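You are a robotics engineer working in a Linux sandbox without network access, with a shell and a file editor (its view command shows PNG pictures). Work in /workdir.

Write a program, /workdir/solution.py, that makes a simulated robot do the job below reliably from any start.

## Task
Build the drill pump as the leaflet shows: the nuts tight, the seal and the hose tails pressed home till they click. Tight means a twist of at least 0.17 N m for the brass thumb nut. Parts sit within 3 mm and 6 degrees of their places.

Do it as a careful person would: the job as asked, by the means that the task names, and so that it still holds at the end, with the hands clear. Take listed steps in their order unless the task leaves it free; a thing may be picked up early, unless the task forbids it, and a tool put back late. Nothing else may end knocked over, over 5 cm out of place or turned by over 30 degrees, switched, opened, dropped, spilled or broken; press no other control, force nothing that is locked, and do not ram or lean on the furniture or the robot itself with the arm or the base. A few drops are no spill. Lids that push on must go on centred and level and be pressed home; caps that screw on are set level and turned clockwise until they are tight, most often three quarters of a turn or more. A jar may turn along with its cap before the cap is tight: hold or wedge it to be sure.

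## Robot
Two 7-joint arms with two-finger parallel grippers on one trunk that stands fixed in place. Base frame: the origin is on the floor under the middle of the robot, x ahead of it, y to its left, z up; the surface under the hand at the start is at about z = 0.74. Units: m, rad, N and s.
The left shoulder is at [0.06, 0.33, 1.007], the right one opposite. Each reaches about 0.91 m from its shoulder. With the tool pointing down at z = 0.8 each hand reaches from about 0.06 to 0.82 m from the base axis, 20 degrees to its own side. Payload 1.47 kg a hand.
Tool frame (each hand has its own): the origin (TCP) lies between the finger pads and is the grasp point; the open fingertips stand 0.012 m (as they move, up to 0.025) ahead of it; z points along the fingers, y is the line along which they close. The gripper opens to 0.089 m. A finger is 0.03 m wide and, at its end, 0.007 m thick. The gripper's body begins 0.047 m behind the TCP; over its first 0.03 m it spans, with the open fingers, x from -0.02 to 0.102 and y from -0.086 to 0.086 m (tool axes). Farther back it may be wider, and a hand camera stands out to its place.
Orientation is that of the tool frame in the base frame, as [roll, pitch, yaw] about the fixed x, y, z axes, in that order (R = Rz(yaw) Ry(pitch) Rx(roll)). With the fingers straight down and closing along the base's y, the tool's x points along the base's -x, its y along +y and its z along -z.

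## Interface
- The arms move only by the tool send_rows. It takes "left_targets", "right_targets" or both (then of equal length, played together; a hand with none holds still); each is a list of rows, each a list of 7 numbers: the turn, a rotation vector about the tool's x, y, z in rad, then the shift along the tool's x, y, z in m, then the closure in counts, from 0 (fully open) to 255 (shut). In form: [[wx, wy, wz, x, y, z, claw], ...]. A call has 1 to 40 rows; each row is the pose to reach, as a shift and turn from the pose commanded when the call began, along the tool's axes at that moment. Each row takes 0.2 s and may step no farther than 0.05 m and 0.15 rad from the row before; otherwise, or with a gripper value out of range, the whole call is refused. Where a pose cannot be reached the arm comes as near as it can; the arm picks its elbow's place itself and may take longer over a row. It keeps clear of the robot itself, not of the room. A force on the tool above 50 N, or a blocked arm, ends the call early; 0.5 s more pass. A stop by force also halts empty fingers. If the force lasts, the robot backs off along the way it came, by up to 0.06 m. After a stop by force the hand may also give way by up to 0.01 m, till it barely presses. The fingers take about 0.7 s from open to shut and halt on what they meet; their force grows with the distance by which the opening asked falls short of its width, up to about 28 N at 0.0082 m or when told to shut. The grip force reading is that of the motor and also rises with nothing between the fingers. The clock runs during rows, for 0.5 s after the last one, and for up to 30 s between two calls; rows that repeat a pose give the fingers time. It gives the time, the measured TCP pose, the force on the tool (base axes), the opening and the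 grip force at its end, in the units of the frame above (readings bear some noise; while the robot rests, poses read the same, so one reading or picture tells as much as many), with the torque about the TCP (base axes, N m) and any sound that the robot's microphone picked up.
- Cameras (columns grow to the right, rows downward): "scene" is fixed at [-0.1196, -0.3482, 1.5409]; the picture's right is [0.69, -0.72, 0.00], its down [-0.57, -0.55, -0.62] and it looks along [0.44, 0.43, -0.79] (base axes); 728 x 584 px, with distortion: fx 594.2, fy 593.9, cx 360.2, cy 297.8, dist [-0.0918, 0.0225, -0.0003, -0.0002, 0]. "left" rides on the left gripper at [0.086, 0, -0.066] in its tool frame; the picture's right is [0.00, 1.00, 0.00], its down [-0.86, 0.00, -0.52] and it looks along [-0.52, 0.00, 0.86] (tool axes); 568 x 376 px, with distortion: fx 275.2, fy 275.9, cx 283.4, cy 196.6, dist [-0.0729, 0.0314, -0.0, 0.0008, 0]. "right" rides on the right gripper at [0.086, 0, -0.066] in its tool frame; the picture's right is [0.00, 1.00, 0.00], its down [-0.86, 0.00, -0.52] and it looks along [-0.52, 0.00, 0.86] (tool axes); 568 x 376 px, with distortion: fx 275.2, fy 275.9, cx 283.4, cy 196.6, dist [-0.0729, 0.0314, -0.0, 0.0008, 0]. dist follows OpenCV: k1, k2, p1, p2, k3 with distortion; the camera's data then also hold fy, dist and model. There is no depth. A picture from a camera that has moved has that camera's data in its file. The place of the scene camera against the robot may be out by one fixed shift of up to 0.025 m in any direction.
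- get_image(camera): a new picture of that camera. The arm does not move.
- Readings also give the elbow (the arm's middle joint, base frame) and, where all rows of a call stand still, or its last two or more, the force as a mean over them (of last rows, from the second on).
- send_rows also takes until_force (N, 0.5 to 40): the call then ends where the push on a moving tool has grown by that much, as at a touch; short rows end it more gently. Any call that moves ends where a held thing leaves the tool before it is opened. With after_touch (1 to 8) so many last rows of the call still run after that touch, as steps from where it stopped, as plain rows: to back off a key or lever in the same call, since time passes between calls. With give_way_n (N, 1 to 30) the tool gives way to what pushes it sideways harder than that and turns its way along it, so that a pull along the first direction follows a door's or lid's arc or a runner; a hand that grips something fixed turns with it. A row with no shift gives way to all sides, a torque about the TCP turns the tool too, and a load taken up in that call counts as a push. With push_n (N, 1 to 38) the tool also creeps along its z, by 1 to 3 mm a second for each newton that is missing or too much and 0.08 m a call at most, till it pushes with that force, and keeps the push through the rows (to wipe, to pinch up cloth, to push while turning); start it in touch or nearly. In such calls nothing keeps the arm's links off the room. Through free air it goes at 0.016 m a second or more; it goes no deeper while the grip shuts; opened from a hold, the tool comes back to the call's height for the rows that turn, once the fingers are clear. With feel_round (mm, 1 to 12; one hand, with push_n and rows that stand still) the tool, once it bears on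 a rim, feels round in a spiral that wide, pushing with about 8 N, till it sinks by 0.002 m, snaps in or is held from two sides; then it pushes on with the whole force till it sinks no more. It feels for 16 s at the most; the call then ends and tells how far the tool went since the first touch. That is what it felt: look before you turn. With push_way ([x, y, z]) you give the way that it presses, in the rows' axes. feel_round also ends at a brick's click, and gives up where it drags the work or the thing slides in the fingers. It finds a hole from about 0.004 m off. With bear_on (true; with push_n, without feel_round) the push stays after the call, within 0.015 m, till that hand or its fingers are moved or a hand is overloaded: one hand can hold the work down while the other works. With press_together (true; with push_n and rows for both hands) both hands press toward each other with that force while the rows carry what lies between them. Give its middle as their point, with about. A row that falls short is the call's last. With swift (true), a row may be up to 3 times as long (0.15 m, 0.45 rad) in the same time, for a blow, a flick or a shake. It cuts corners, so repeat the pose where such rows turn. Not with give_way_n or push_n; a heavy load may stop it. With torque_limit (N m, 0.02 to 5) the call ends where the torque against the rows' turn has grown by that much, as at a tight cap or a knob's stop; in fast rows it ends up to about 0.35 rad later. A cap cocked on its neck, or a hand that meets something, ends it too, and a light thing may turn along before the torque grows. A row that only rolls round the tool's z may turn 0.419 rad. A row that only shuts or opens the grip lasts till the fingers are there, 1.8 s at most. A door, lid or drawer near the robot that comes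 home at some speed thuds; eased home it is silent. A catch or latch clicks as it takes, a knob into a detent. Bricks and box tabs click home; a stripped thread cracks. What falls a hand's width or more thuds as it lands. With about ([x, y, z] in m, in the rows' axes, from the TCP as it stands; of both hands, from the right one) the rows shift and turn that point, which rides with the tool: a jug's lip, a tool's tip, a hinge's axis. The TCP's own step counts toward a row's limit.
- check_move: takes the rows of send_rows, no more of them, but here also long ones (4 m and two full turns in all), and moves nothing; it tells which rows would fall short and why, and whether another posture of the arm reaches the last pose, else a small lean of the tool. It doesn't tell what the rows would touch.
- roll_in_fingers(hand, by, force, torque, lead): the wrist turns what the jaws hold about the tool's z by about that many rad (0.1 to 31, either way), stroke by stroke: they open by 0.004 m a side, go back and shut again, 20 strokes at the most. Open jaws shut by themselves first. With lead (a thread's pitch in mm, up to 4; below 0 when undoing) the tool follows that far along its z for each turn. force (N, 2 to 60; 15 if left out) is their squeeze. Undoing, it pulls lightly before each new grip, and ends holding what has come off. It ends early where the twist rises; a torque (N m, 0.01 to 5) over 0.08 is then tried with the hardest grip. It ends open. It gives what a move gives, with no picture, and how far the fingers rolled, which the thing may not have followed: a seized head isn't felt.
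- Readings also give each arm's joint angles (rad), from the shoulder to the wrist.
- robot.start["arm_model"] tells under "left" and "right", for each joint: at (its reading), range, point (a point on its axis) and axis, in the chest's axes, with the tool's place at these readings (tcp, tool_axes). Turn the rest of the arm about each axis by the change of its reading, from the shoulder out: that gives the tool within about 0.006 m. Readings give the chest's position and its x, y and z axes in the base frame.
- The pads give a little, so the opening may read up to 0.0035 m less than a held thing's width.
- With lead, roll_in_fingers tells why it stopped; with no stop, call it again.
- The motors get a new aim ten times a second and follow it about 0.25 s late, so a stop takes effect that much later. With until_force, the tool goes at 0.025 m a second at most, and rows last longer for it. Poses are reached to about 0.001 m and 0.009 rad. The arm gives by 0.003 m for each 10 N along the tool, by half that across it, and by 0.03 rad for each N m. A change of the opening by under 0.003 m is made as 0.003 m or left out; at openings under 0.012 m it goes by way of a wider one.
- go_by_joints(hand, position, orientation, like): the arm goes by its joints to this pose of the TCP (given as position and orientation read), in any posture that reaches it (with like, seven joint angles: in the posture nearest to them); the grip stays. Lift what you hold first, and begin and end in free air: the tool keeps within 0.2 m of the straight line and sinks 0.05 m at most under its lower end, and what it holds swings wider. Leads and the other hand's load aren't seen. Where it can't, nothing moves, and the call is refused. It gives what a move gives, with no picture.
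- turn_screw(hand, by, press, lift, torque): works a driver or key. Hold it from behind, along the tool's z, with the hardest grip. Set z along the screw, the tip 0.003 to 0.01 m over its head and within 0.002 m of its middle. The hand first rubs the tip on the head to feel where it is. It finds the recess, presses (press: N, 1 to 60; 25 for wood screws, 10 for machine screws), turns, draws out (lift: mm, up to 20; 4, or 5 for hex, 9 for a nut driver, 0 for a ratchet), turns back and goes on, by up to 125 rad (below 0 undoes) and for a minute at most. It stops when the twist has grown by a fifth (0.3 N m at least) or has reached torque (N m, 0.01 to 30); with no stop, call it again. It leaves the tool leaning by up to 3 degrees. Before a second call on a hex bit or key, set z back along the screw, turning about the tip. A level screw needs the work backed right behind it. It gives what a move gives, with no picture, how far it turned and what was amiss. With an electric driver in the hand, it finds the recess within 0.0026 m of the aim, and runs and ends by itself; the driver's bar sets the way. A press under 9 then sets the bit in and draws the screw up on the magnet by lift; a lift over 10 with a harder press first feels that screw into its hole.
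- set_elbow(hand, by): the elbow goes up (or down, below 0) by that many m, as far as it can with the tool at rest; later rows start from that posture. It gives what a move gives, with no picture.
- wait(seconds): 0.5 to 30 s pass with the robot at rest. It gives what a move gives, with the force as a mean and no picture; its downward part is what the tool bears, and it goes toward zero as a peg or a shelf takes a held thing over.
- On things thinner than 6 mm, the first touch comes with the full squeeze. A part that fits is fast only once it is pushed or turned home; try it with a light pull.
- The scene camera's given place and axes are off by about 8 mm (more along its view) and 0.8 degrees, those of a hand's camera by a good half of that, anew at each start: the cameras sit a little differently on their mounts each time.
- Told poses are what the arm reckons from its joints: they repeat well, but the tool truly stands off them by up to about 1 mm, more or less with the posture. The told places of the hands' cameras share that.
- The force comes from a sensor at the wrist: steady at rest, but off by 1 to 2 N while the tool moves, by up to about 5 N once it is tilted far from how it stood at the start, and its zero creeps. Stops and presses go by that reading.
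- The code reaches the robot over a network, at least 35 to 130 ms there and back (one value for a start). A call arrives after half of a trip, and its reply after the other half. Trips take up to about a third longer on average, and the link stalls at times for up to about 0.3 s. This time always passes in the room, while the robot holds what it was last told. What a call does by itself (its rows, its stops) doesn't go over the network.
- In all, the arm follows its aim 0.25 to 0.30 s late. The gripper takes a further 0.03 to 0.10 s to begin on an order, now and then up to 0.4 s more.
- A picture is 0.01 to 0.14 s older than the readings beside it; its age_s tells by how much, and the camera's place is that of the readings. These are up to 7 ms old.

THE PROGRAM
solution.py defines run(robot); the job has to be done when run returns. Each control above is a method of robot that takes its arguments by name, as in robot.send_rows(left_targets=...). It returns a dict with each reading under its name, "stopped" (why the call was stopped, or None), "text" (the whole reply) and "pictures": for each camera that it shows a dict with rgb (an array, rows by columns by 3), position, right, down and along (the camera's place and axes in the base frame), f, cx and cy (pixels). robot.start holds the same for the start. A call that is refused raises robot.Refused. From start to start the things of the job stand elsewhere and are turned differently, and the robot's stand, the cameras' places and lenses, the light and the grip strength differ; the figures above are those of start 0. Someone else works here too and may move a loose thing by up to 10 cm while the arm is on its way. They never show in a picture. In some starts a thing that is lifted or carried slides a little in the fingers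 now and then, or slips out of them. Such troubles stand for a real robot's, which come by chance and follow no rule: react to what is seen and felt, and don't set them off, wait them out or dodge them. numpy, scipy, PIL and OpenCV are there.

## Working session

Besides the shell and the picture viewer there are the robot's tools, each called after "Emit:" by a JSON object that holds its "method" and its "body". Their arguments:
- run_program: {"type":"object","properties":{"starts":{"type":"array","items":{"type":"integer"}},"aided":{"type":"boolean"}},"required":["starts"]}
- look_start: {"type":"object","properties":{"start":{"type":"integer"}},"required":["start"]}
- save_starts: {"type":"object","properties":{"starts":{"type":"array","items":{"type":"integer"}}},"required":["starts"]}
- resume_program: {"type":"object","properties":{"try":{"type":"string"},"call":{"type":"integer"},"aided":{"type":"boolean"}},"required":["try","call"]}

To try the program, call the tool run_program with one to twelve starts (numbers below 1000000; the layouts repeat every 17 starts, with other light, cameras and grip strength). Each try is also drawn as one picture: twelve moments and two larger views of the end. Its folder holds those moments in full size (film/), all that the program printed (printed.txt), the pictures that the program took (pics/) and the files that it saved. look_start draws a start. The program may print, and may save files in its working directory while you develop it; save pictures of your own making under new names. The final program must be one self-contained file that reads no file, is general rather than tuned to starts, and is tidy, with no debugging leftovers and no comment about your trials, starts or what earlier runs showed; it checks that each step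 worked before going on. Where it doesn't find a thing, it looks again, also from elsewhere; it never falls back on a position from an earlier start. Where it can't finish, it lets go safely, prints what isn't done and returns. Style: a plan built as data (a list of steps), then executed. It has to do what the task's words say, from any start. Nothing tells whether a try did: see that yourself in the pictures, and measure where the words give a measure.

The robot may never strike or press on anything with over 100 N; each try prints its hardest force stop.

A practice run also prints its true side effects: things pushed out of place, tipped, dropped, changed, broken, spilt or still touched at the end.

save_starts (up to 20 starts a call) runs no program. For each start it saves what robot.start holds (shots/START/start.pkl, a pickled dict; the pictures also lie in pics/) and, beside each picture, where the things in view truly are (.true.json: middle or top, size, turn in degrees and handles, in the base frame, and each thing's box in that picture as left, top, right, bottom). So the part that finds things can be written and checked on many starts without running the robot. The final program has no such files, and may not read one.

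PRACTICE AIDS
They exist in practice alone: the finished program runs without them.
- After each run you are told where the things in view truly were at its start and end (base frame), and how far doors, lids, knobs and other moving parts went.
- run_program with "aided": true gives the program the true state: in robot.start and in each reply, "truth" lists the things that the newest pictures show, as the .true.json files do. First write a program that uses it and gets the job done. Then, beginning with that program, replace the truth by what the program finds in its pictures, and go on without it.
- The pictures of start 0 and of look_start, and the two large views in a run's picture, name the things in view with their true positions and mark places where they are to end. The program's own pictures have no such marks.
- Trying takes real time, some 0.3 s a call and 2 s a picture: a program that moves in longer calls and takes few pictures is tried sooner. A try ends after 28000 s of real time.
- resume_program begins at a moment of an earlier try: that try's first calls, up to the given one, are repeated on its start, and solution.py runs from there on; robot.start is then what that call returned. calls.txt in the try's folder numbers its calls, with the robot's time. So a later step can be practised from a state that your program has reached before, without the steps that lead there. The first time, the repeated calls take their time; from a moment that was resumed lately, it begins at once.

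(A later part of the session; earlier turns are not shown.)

View /workdir/v/sc0.png

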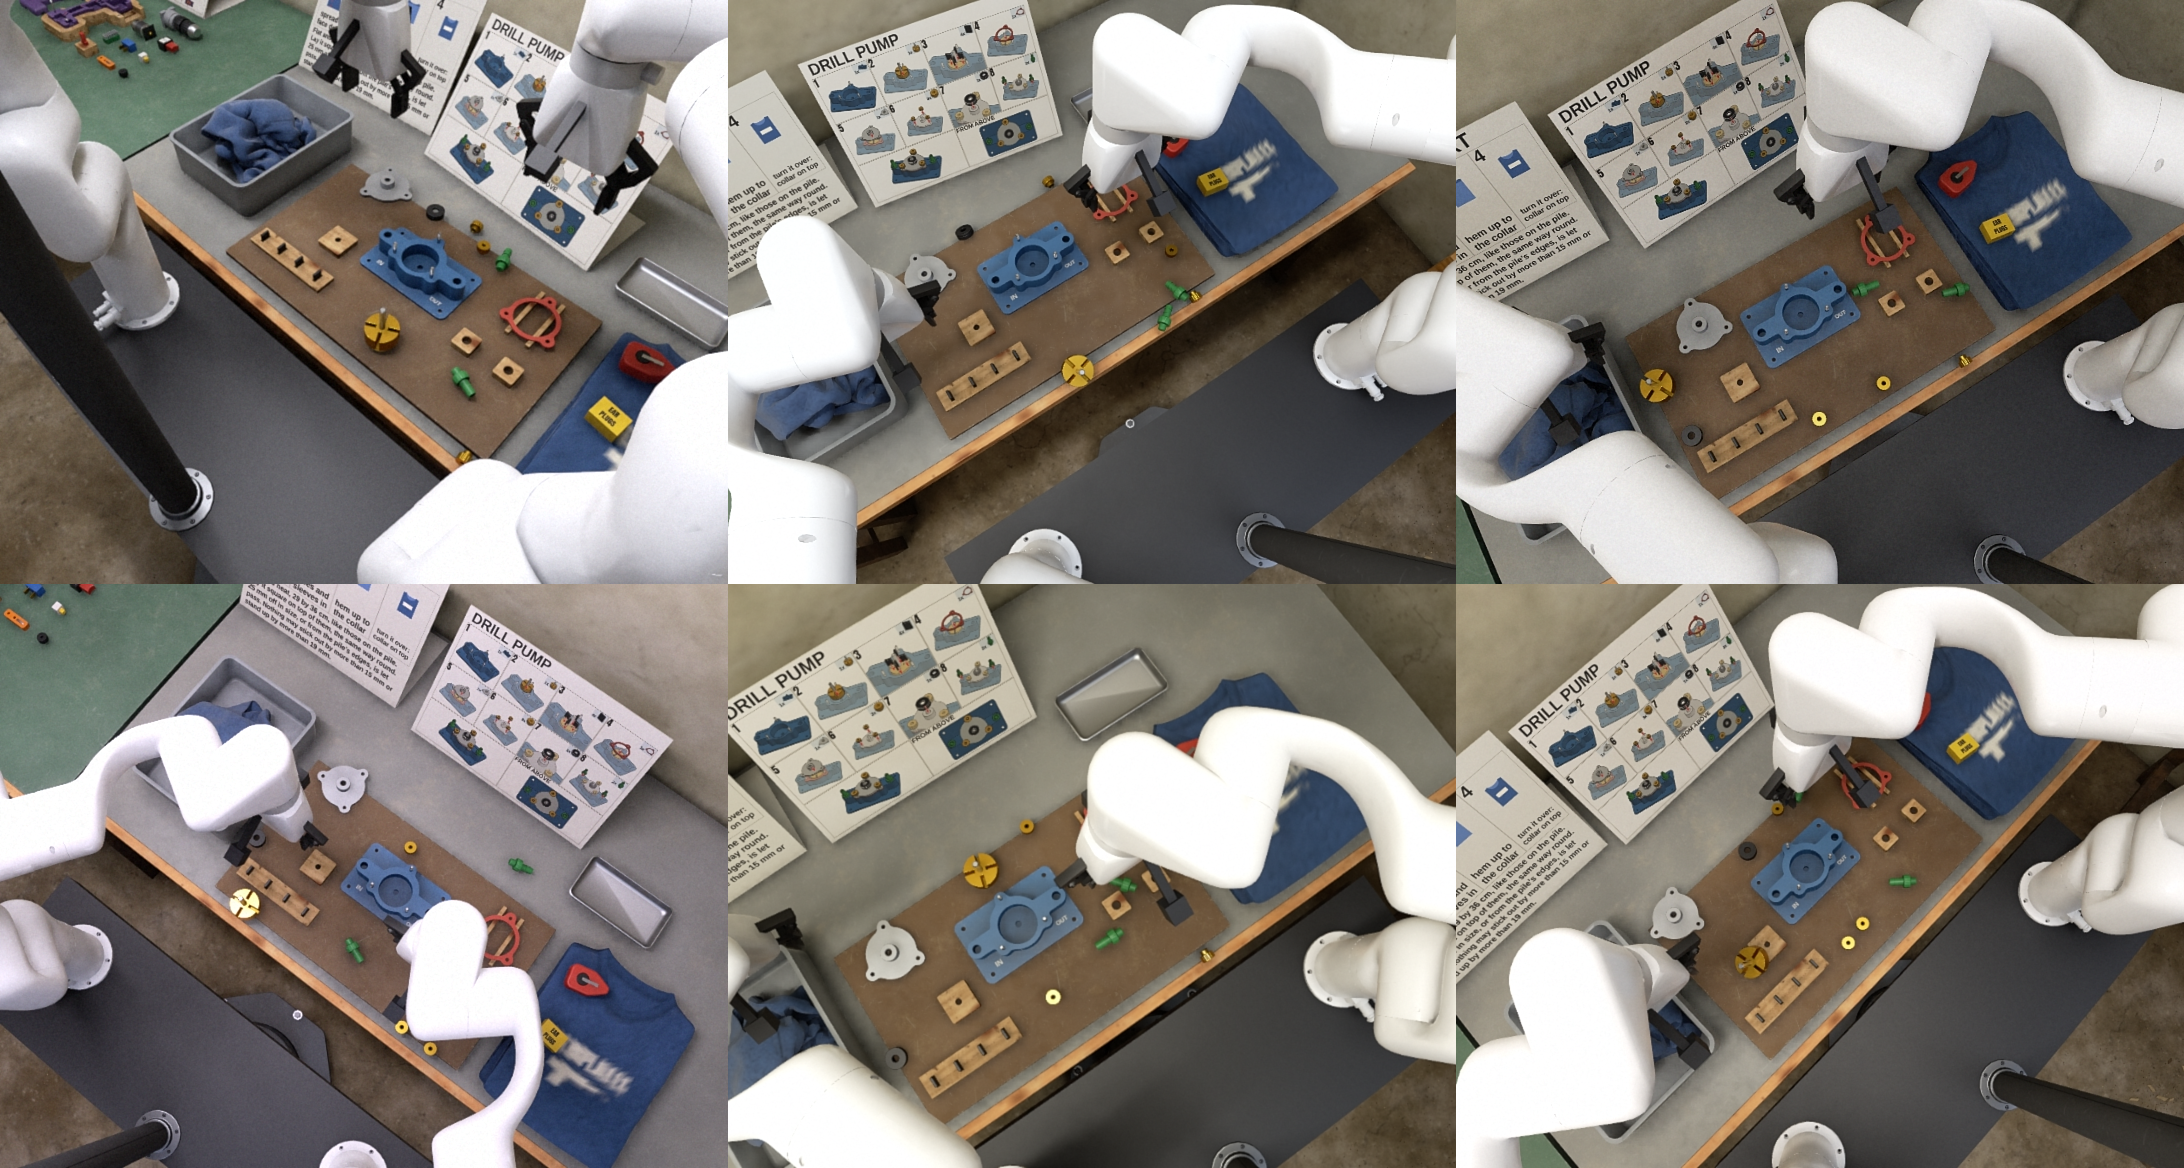

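View /workdir/v/sc1.png

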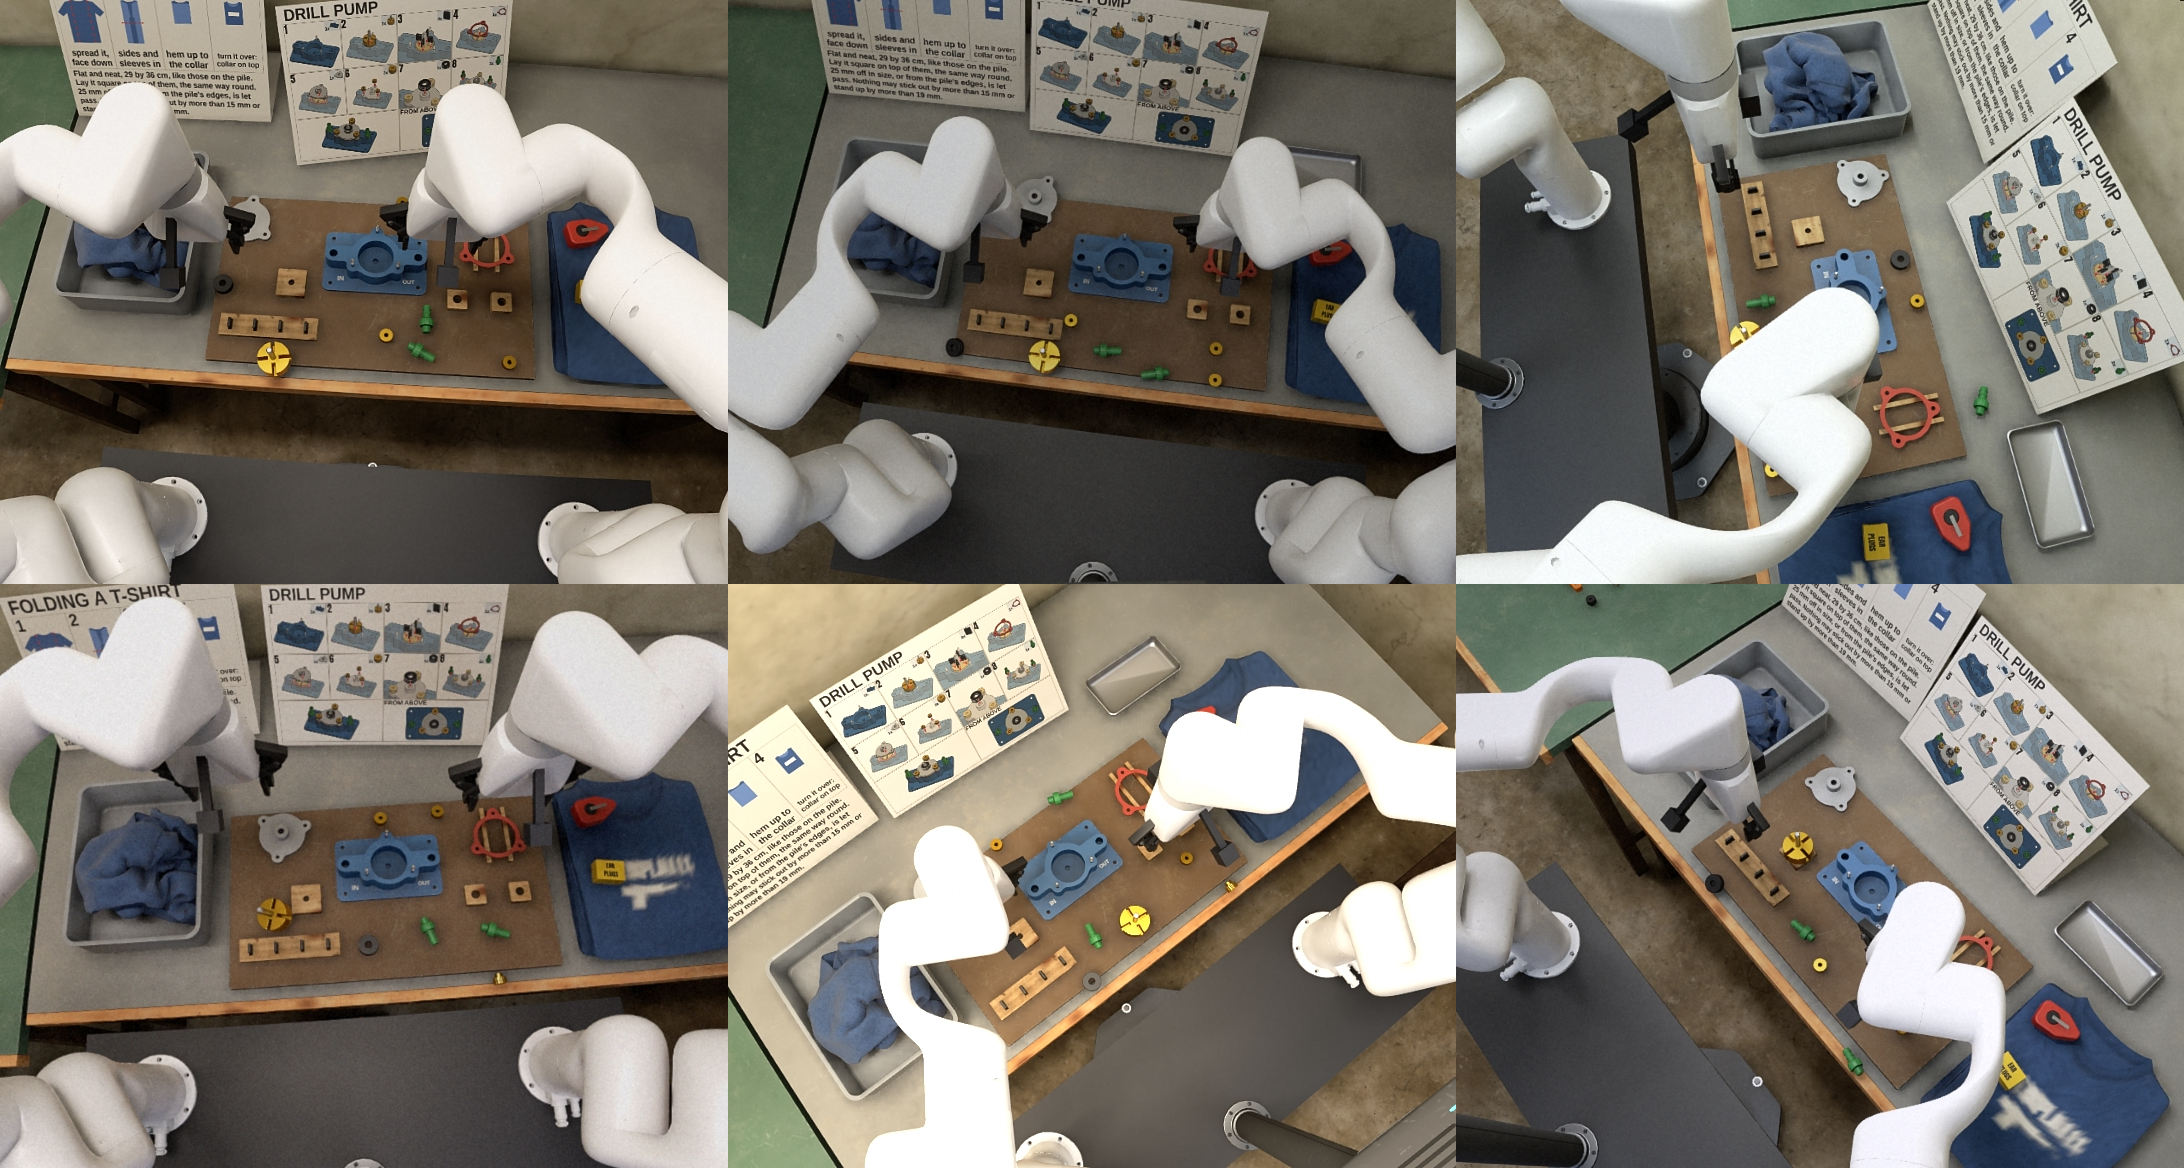

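View /workdir/v/sc2.png

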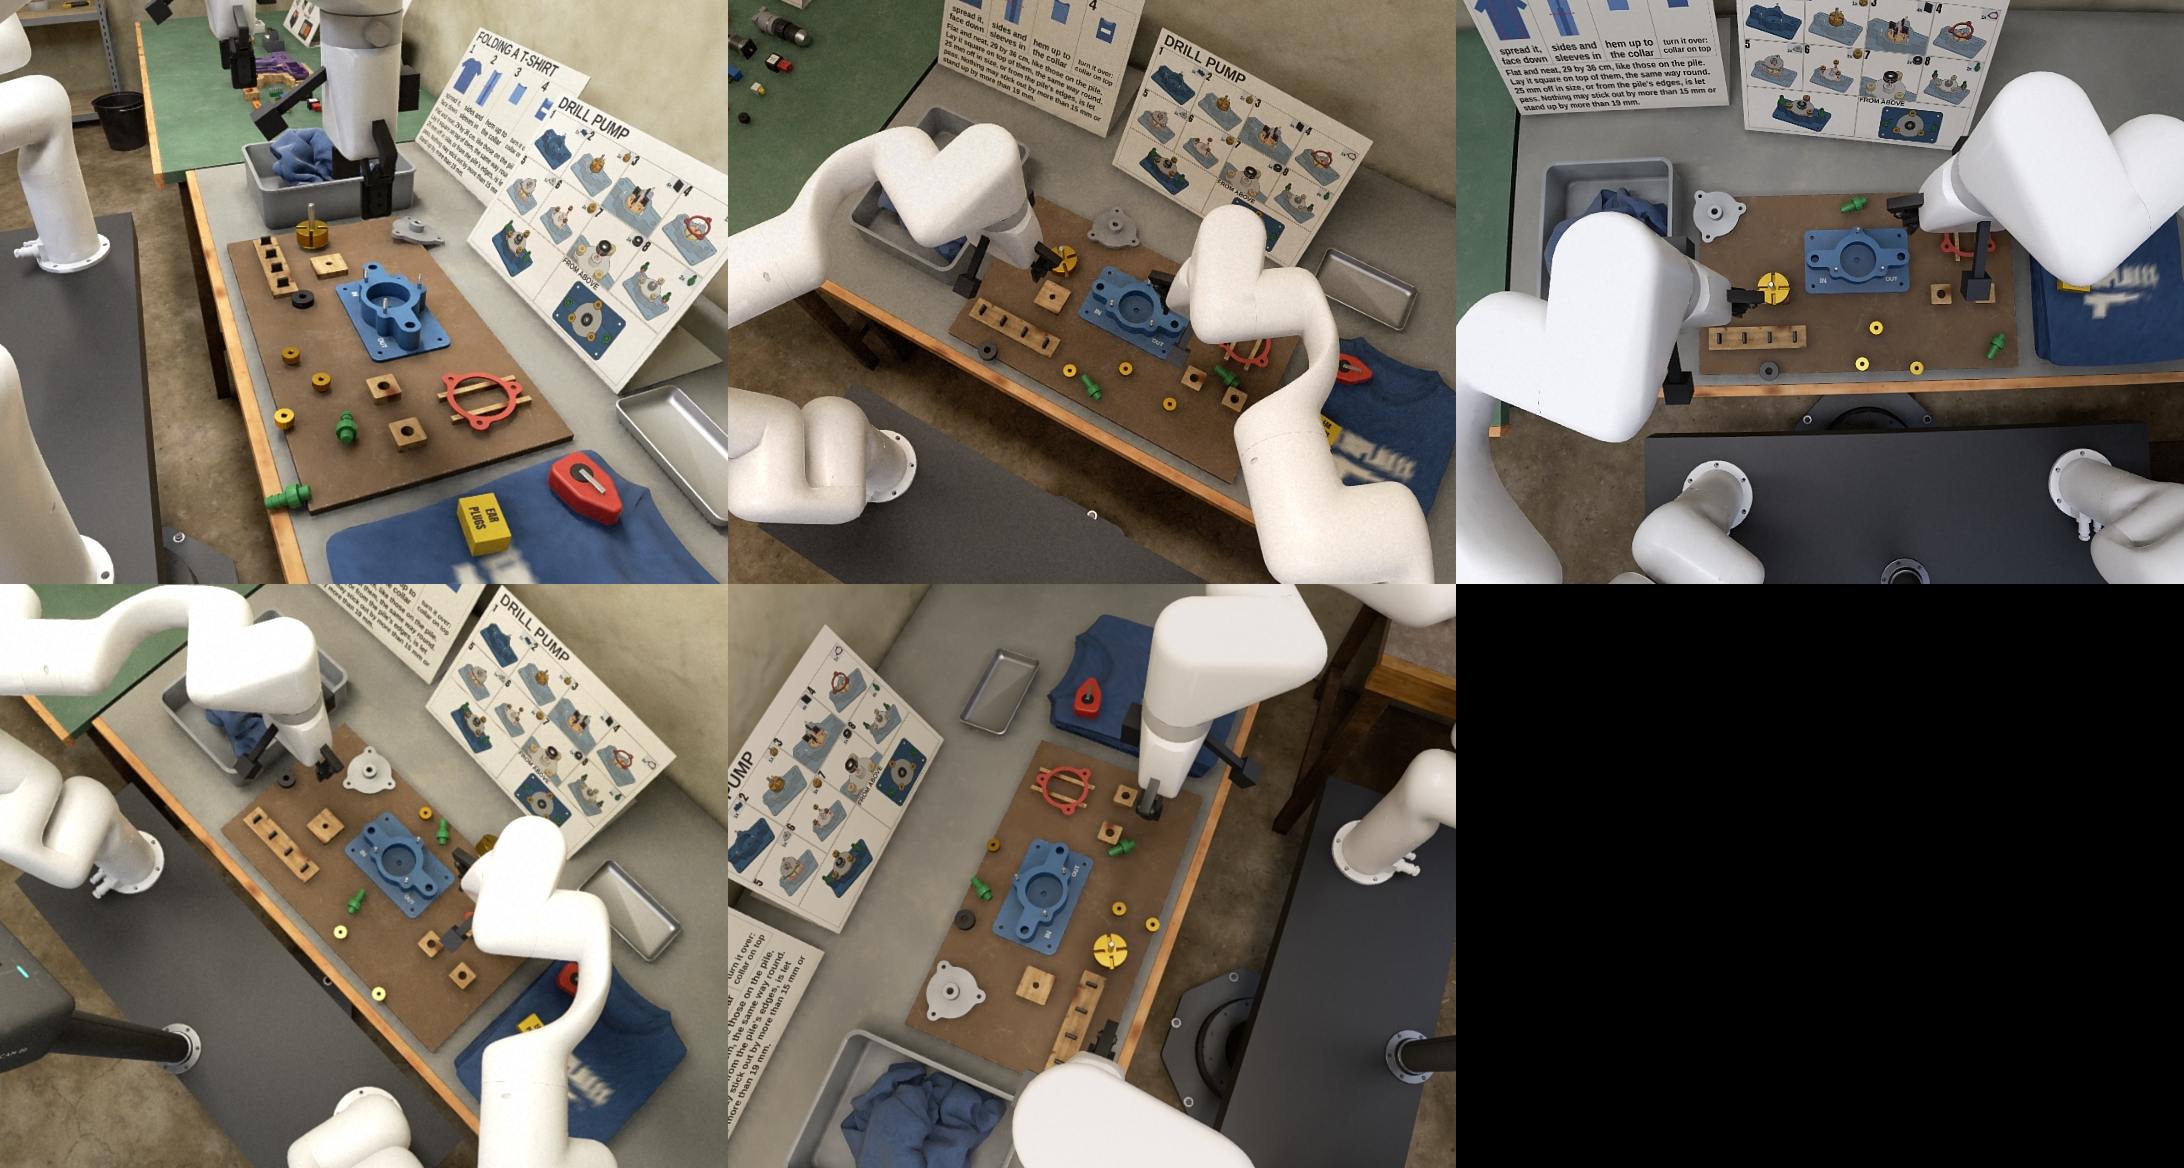

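```bash
cd /workdir; cat > base0.py <<'E'
import numpy as np, pickle, time
from scipy.spatial.transform import Rotation as Rot
def Rz(a): return Rot.from_rotvec([0,0,a]).as_matrix()
def Ry(a): return Rot.from_rotvec([0,a,0]).as_matrix()
def Rx(a): return Rot.from_rotvec([a,0,0]).as_matrix()
DOWN=np.diag([-1.,1,-1])
D=np.radians
class Bot:
    def __init__(s,robot):
        s.r=robot; s.last=robot.start; s.claw={'left':0,'right':0}; s.n=0
    def pose(s,h):
        return np.array(s.last[h+'_position']),Rot.from_euler('xyz',s.last[h+'_orientation']).as_matrix()
    def rows(s,h,p,R,claw,step=0.04,turn=0.13):
        p0,R0=s.pose(h)
        d=R0.T@(np.array(p)-p0); w=Rot.from_matrix(R0.T@R).as_rotvec()
        n=int(max(1,np.ceil(np.linalg.norm(d)/step),np.ceil(np.linalg.norm(w)/turn)))
        return [[*map(float,w*k/n),*map(float,d*k/n),claw] for k in range(1,n+1)]
    def go(s,h,p,R=None,claw=None,step=0.04,**kw):
        if R is None: R=s.pose(h)[1]
        if claw is not None: s.claw[h]=claw
        rows=s.rows(h,p,R,s.claw[h],step)
        s.last=s.r.send_rows(**{h+'_targets':rows[:40]},**kw)
        q,Q=s.pose(h)
        print(h,'go',np.round(p,4),'err',np.round((q-p)*1000,1),np.round(Rot.from_matrix(Q@R.T).as_rotvec(),4),'F',s.last[h+'_force'],'w',s.last[h+'_gripper_width'],s.last['stopped'],'t',s.last['time_s'],list(s.last.get('pictures',{})))
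        return s.last
    def snap(s,c,name):
        r=s.r.get_image(camera=c)
        pickle.dump(r,open(f'{name}.pkl','wb'))
        return r
    def view(s,h,target,dist,R,name):
        along=R@np.array([-0.52,0,0.86]); along/=np.linalg.norm(along)
        s.go(h,np.array(target)-dist*along-R@np.array([0.086,0,-0.066]),R)
        return s.snap(h,name)
E
cat > unp.py <<'E'
import pickle,numpy as np,cv2
s=pickle.load(open('shots/1/start.pkl','rb'))['pictures']['scene']
K=np.array([[s['f'],0,s['cx']],[0,s['fy'],s['cy']],[0,0,1]])
for u,v in [(868-728,206),(1059-728,135)]:
    x,y=cv2.undistortPoints(np.array([[[u,v]]],float),K,s['dist'])[0,0]
    d=s['right']*x+s['down']*y+s['along']; print(s['position']+d*(0.74-s['position'][2])/d[2])
E
python3 unp.py
```

```text
[0.85653061 0.28064672 0.74      ]
[ 0.78887718 -0.14963783  0.74      ]
```

```bash
cd /workdir; cat base0.py > solution.py; cat >> solution.py <<'E'
def run(robot):
    b=Bot(robot)
    print([m for m in dir(robot) if not m.startswith('_')])
    b.go('right',[0.35,-0.4,1.1],DOWN)
    R=Ry(D(-20))@DOWN
    for i,(y,z,x) in enumerate([(0.11,0.92,0.85),(-0.08,0.92,0.82),(-0.08,0.82,0.75),(0.11,0.82,0.78)]):
        b.view('left',[x,y,z],0.21,Ry(D(-12))@DOWN,f'leaf{i}')
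    print(b.last['text'])
    b.go('left',[0.5,0.05,1.0],DOWN)
    b.view('left',[0.426,0.02,0.78],0.2,DOWN,'body0')
    b.view('left',[0.277,-0.025,0.78],0.19,DOWN,'rotor0')
    b.view('left',[0.29,0.2,0.76],0.17,DOWN,'vanes')
    b.view('left',[0.545,0.17,0.76],0.16,DOWN,'cover')
    b.view('left',[0.55,-0.03,0.76],0.15,DOWN,'nuts')
    b.view('left',[0.55,-0.03,0.76],0.25,DOWN,'nuts2')
    b.go('left',[0.4,0.3,1.05],DOWN)
    b.view('right',[0.477,-0.185,0.76],0.17,DOWN,'gasket')
    b.view('right',[0.298,-0.172,0.76],0.16,DOWN,'tail')
    b.view('right',[0.23,-0.246,0.76],0.16,DOWN,'nut3')
    r=robot.get_image(camera='scene')
    print(r.keys())
E
```

```text
(no output)
```

Emit:
{"method": "run_program", "body": {"starts": [0], "aided": true}}

```text
start 0: the program ran to its end; ended at 31 s after 30 calls; force stops 0; side effects: none; picture: runs/002_start0/film.png
truly, at the start (base frame, m): pump rotor middle [0.277, -0.025, 0.791], turned 117.0 degrees; pump vane middle [0.29, 0.27, 0.764], turned 0.0 degrees; pump vane middle [0.29, 0.225, 0.764], turned 0.0 degrees; pump vane middle [0.29, 0.18, 0.764], turned 0.0 degrees; pump vane middle [0.29, 0.135, 0.764], turned 0.0 degrees; pump gasket middle [0.477, -0.185, 0.763], turned -90.0 degrees; pump cover middle [0.541, 0.209, 0.763], turned 65.0 degrees; brass thumb nut middle [0.54, -0.031, 0.761], turned 85.0 degrees; brass thumb nut middle [0.581, 0.014, 0.751], turned 97.0 degrees; brass thumb nut middle [0.209, -0.246, 0.751], turned 98.0 degrees; shaft seal middle [0.554, 0.09, 0.758], turned 69.0 degrees; hose tail middle [0.541, -0.075, 0.764], turned 17.0 degrees; hose tail middle [0.298, -0.172, 0.764], turned -110.0 degrees; pump body middle [0.426, 0.02, 0.784], turned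 -90.0 degrees; pump parts board middle [0.39, 0.02, 0.753], turned -90.0 degrees; chalk reel middle [0.495, -0.366, 0.794], turned -78.0 degrees
truly, at the end (base frame, m): pump rotor middle [0.277, -0.025, 0.791], turned 117.0 degrees; pump vane middle [0.29, 0.27, 0.764], turned 0.0 degrees; pump vane middle [0.29, 0.225, 0.764], turned 0.0 degrees; pump vane middle [0.29, 0.18, 0.764], turned 0.0 degrees; pump vane middle [0.29, 0.135, 0.764], turned 0.0 degrees; pump gasket middle [0.477, -0.185, 0.763], turned -90.0 degrees; pump cover middle [0.541, 0.209, 0.763], turned 65.0 degrees; brass thumb nut middle [0.54, -0.031, 0.761], turned 85.0 degrees; brass thumb nut middle [0.581, 0.014, 0.751], turned 97.0 degrees; brass thumb nut middle [0.209, -0.246, 0.751], turned 98.0 degrees; shaft seal middle [0.554, 0.09, 0.758], turned 69.0 degrees; hose tail middle [0.541, -0.075, 0.764], turned 17.0 degrees; hose tail middle [0.298, -0.172, 0.764], turned -110.0 degrees; earplug box middle [0.375, -0.365, 0.791], turned -98.0 degrees; folded blue work t-shirt middle [0.404, -0.449, 0.769], turned -89.0 degrees; folded blue work t-shirt middle [0.421, -0.444, 0.749], turned -91.0 degrees
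  0.0344  0.0015] F [0.0, 0.2, 0.0] w 0.0888 None t 5.5 []
left go [ 0.7042 -0.08    0.9265] err [10.2 64.7 33.6] [-0.0006  0.0124 -0.0037] F [0.1, 0.0, -0.2] w 0.0888 None t 7.3 []
left go [0.7342 0.11   0.9265] err [-0.6 -0.6  0.1] [-0.0055 -0.0016  0.0024] F [0.0, 0.1, -0.1] w 0.0888 None t 8.9 []
time_s: 8.9
left_position: [0.7336, 0.1094, 0.9266]
left_orientation: [-3.136, 0.211, -3.138]
left_force: [0.0, 0.1, -0.1]
left_torque: [-0.04, 0.0, 0.0]
left_gripper_width: 0.0888
left_gripper_force: 0.1
left_joint angles: [0.407, 0.74, -0.115, 1.157, 0.016, 1.045, -2.815]
left_elbow: [0.2791, 0.2418, 1.1879]
right_position: [0.3498, -0.4001, 1.1004]
right_orientation: [-3.141, 0.002, 3.14]
right_force: [0.2, 0.0, 0.0]
right_torque: [0.0, 0.03, 0.0]
right_gripper_width: 0.0888
right_gripper_force: 0.1
right_joint angles: [1.073, -1.0, -0.696, 2.143, -0.593, 1.822, -2.656]
right_elbow: [-0.017, -0.544, 1.1991]
left joints allow a turn about the tool's z of: [0.349, -6.283]
chest position: [-0.0002, 0.0001, 1.0069]
chest axes: [[1.0, 0.0001, 0.0001], [-0.0001, 1.0, 0.0001], [-0.0001, -0.0001, 1.0]]
left go [0.5  0.05 1.  ] err [-0.2  1.2  0.2] [ 0.0046 -0.007   0.0016] F [-0.5, 0.2, -0.2] w 0.0888 None t 11.1 []
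left go [0.4085 0.02   0.8851] err [-0.   0.2 -0.2] [ 0.0016  0.007  -0.0046] F [-0.1, 0.4, 0.2] w 0.0888 None t 12.6 []
left go [ 0.2647 -0.025   0.8766] err [ 0.  -0.6  0.9] [-0.0036 -0.002   0.0036] F [0.4, -0.1, -0.1] w 0.0888 None t 14.2 []
left go [0.288  0.2    0.8395] err [0.4 0.6 0.1] [-0.0046  0.002   0.0016] F [0.1, 0.4, 0.1] w 0.0888 None t 16.2 []
left go [0.5482 0.17   0.8309] err [-0.  -1.4 -0.3] [ 0.0056  0.002  -0.0046] F [0.1, 0.0, -0.1] w 0.0888 None t 18.4 []
left go [ 0.5584 -0.03    0.8224] err [ 0.7 -0.5 -0.6] [0.0056 0.     0.0004] F [0.4, 0.2, 0.2] w 0.0888 None t 20.2 []
left go [ 0.5066 -0.03    0.9079] err [-1.3  0.6  1.2] [-0.0016 -0.005  -0.0006] F [0.1, 0.0, 0.0] w 0.0888 None t 21.8 []
left go [0.4  0.3  1.05] err [ 0.1  0.4 -1.7] [-0.0056  0.003   0.0006] F [0.3, 0.0, 0.0] w 0.0888 None t 24.8 []
right go [ 0.475  -0.185   0.8395] err [-0.5 -0.2 -0.8] [-0.0016  0.007  -0.0016] F [0.3, 0.3, 0.1] w 0.0888 None t 27.4 []
right go [ 0.3012 -0.172   0.8309] err [-0.8 -0.9 -0.3] [ 0.0036 -0.008  -0.0016] F [-0.1, 0.0, -0.3] w 0.0888 None t 29.3 []
right go [ 0.2332 -0.246   0.8309] err [1.5 0.6 0.1] [ 0.0016 -0.002   0.0076] F [0.0, 0.4, 0.1] w 0.0888 None t 30.7 []
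dict_keys(['stopped', 'text', 'taken', 'truth', 'pictures'])
```

```bash
cd /workdir; ls . runs runs/002_start0 runs/002_start0/pics; cat runs/002_start0/printed.txt | head; cat runs/002_start0/calls.txt | head -8 | cut -c1-300
```

```text
.:
base0.py
dump.py
pics
runs
shots
solution.py
start0
unp.py
v

runs:
002_start0

runs/002_start0:
body0.pkl
calls.txt
cover.pkl
film
film.png
gasket.pkl
leaf0.pkl
leaf1.pkl
leaf2.pkl
leaf3.pkl
nut3.pkl
nuts.pkl
nuts2.pkl
pics
printed.txt
rotor0.pkl
solution.py
tail.pkl
vanes.pkl

runs/002_start0/pics:
000_left.json
000_left.png
000_right.json
000_right.png
000_scene.json
000_scene.png
003_left.json
003_left.png
006_left.json
006_left.png
008_left.json
008_left.png
010_left.json
010_left.png
014_left.json
014_left.png
016_left.json
016_left.png
019_left.json
019_left.png
021_left.json
021_left.png
023_left.json
023_left.png
026_left.json
026_left.png
030_right.json
030_right.png
032_right.json
032_right.png
034_right.json
034_right.png
035_scene.json
035_scene.png
['Refused', 'start']
right go [ 0.35 -0.4   1.1 ] err [-0.6 -0.5  0.6] [ 0.0016 -0.005  -0.0016] F [0.2, 0.3, 0.1] w 0.0888 None t 1.9 []
left go [0.8042 0.11   1.0265] err [-64.2   6.    2.4] [-0.0004  0.0364  0.0015] F [-0.2, 0.2, 0.2] w 0.0888 None t 4.4 []
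left go [ 0.7742 -0.08    1.0265] err [-35.  192.6   2.2] [-0.0004  0.0344  0.0015] F [0.0, 0.2, 0.0] w 0.0888 None t 5.5 []
left go [ 0.7042 -0.08    0.9265] err [10.2 64.7 33.6] [-0.0006  0.0124 -0.0037] F [0.1, 0.0, -0.2] w 0.0888 None t 7.3 []
left go [0.7342 0.11   0.9265] err [-0.6 -0.6  0.1] [-0.0055 -0.0016  0.0024] F [0.0, 0.1, -0.1] w 0.0888 None t 8.9 []
time_s: 8.9
left_position: [0.7336, 0.1094, 0.9266]
left_orientation: [-3.136, 0.211, -3.138]
left_force: [0.0, 0.1, -0.1]
1 1.9 s send_rows
2 4.4 s send_rows
3 4.6 s get_image
4 5.5 s send_rows
5 5.6 s get_image
6 7.3 s send_rows
7 7.4 s get_image
8 8.9 s send_rows
```

```bash
cd /workdir; cat > mont.py <<'E'
import sys,pickle,numpy as np,cv2
from PIL import Image
def load(f):
    if f.endswith('.pkl'):
        r=pickle.load(open(f,'rb')); return list(r['pictures'].values())[0]['rgb']
    return np.array(Image.open(f).convert('RGB'))
if __name__=='__main__':
    out,cols,sc,flip=sys.argv[1],int(sys.argv[2]),float(sys.argv[3]),int(sys.argv[4])
    ims=[load(f) for f in sys.argv[5:]]
    ims=[cv2.resize(i[::-1,::-1] if flip else i,None,fx=sc,fy=sc,interpolation=cv2.INTER_CUBIC if sc>1 else cv2.INTER_AREA) for i in ims]
    h=max(i.shape[0] for i in ims);w=max(i.shape[1] for i in ims)
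    W=np.zeros((h*((len(ims)+cols-1)//cols),w*cols,3),np.uint8)
    for k,m in enumerate(ims):
        m=np.ascontiguousarray(m); cv2.putText(m,sys.argv[5+k].split('/')[-1][:-4],(3,12),0,0.45,(255,255,0),1)
        W[(k//cols)*h:(k//cols)*h+m.shape[0],(k%cols)*w:(k%cols)*w+m.shape[1]]=m
    Image.fromarray(W).save(out)
E
R=runs/002_start0; python3 mont.py v/a.png 2 1.7 1 $R/leaf[0-3].pkl;  python3 mont.py v/b.png 2 1.6 1 $R/{body0,rotor0,vanes,cover,nuts,gasket}.pkl
```

```text
(no output)
```

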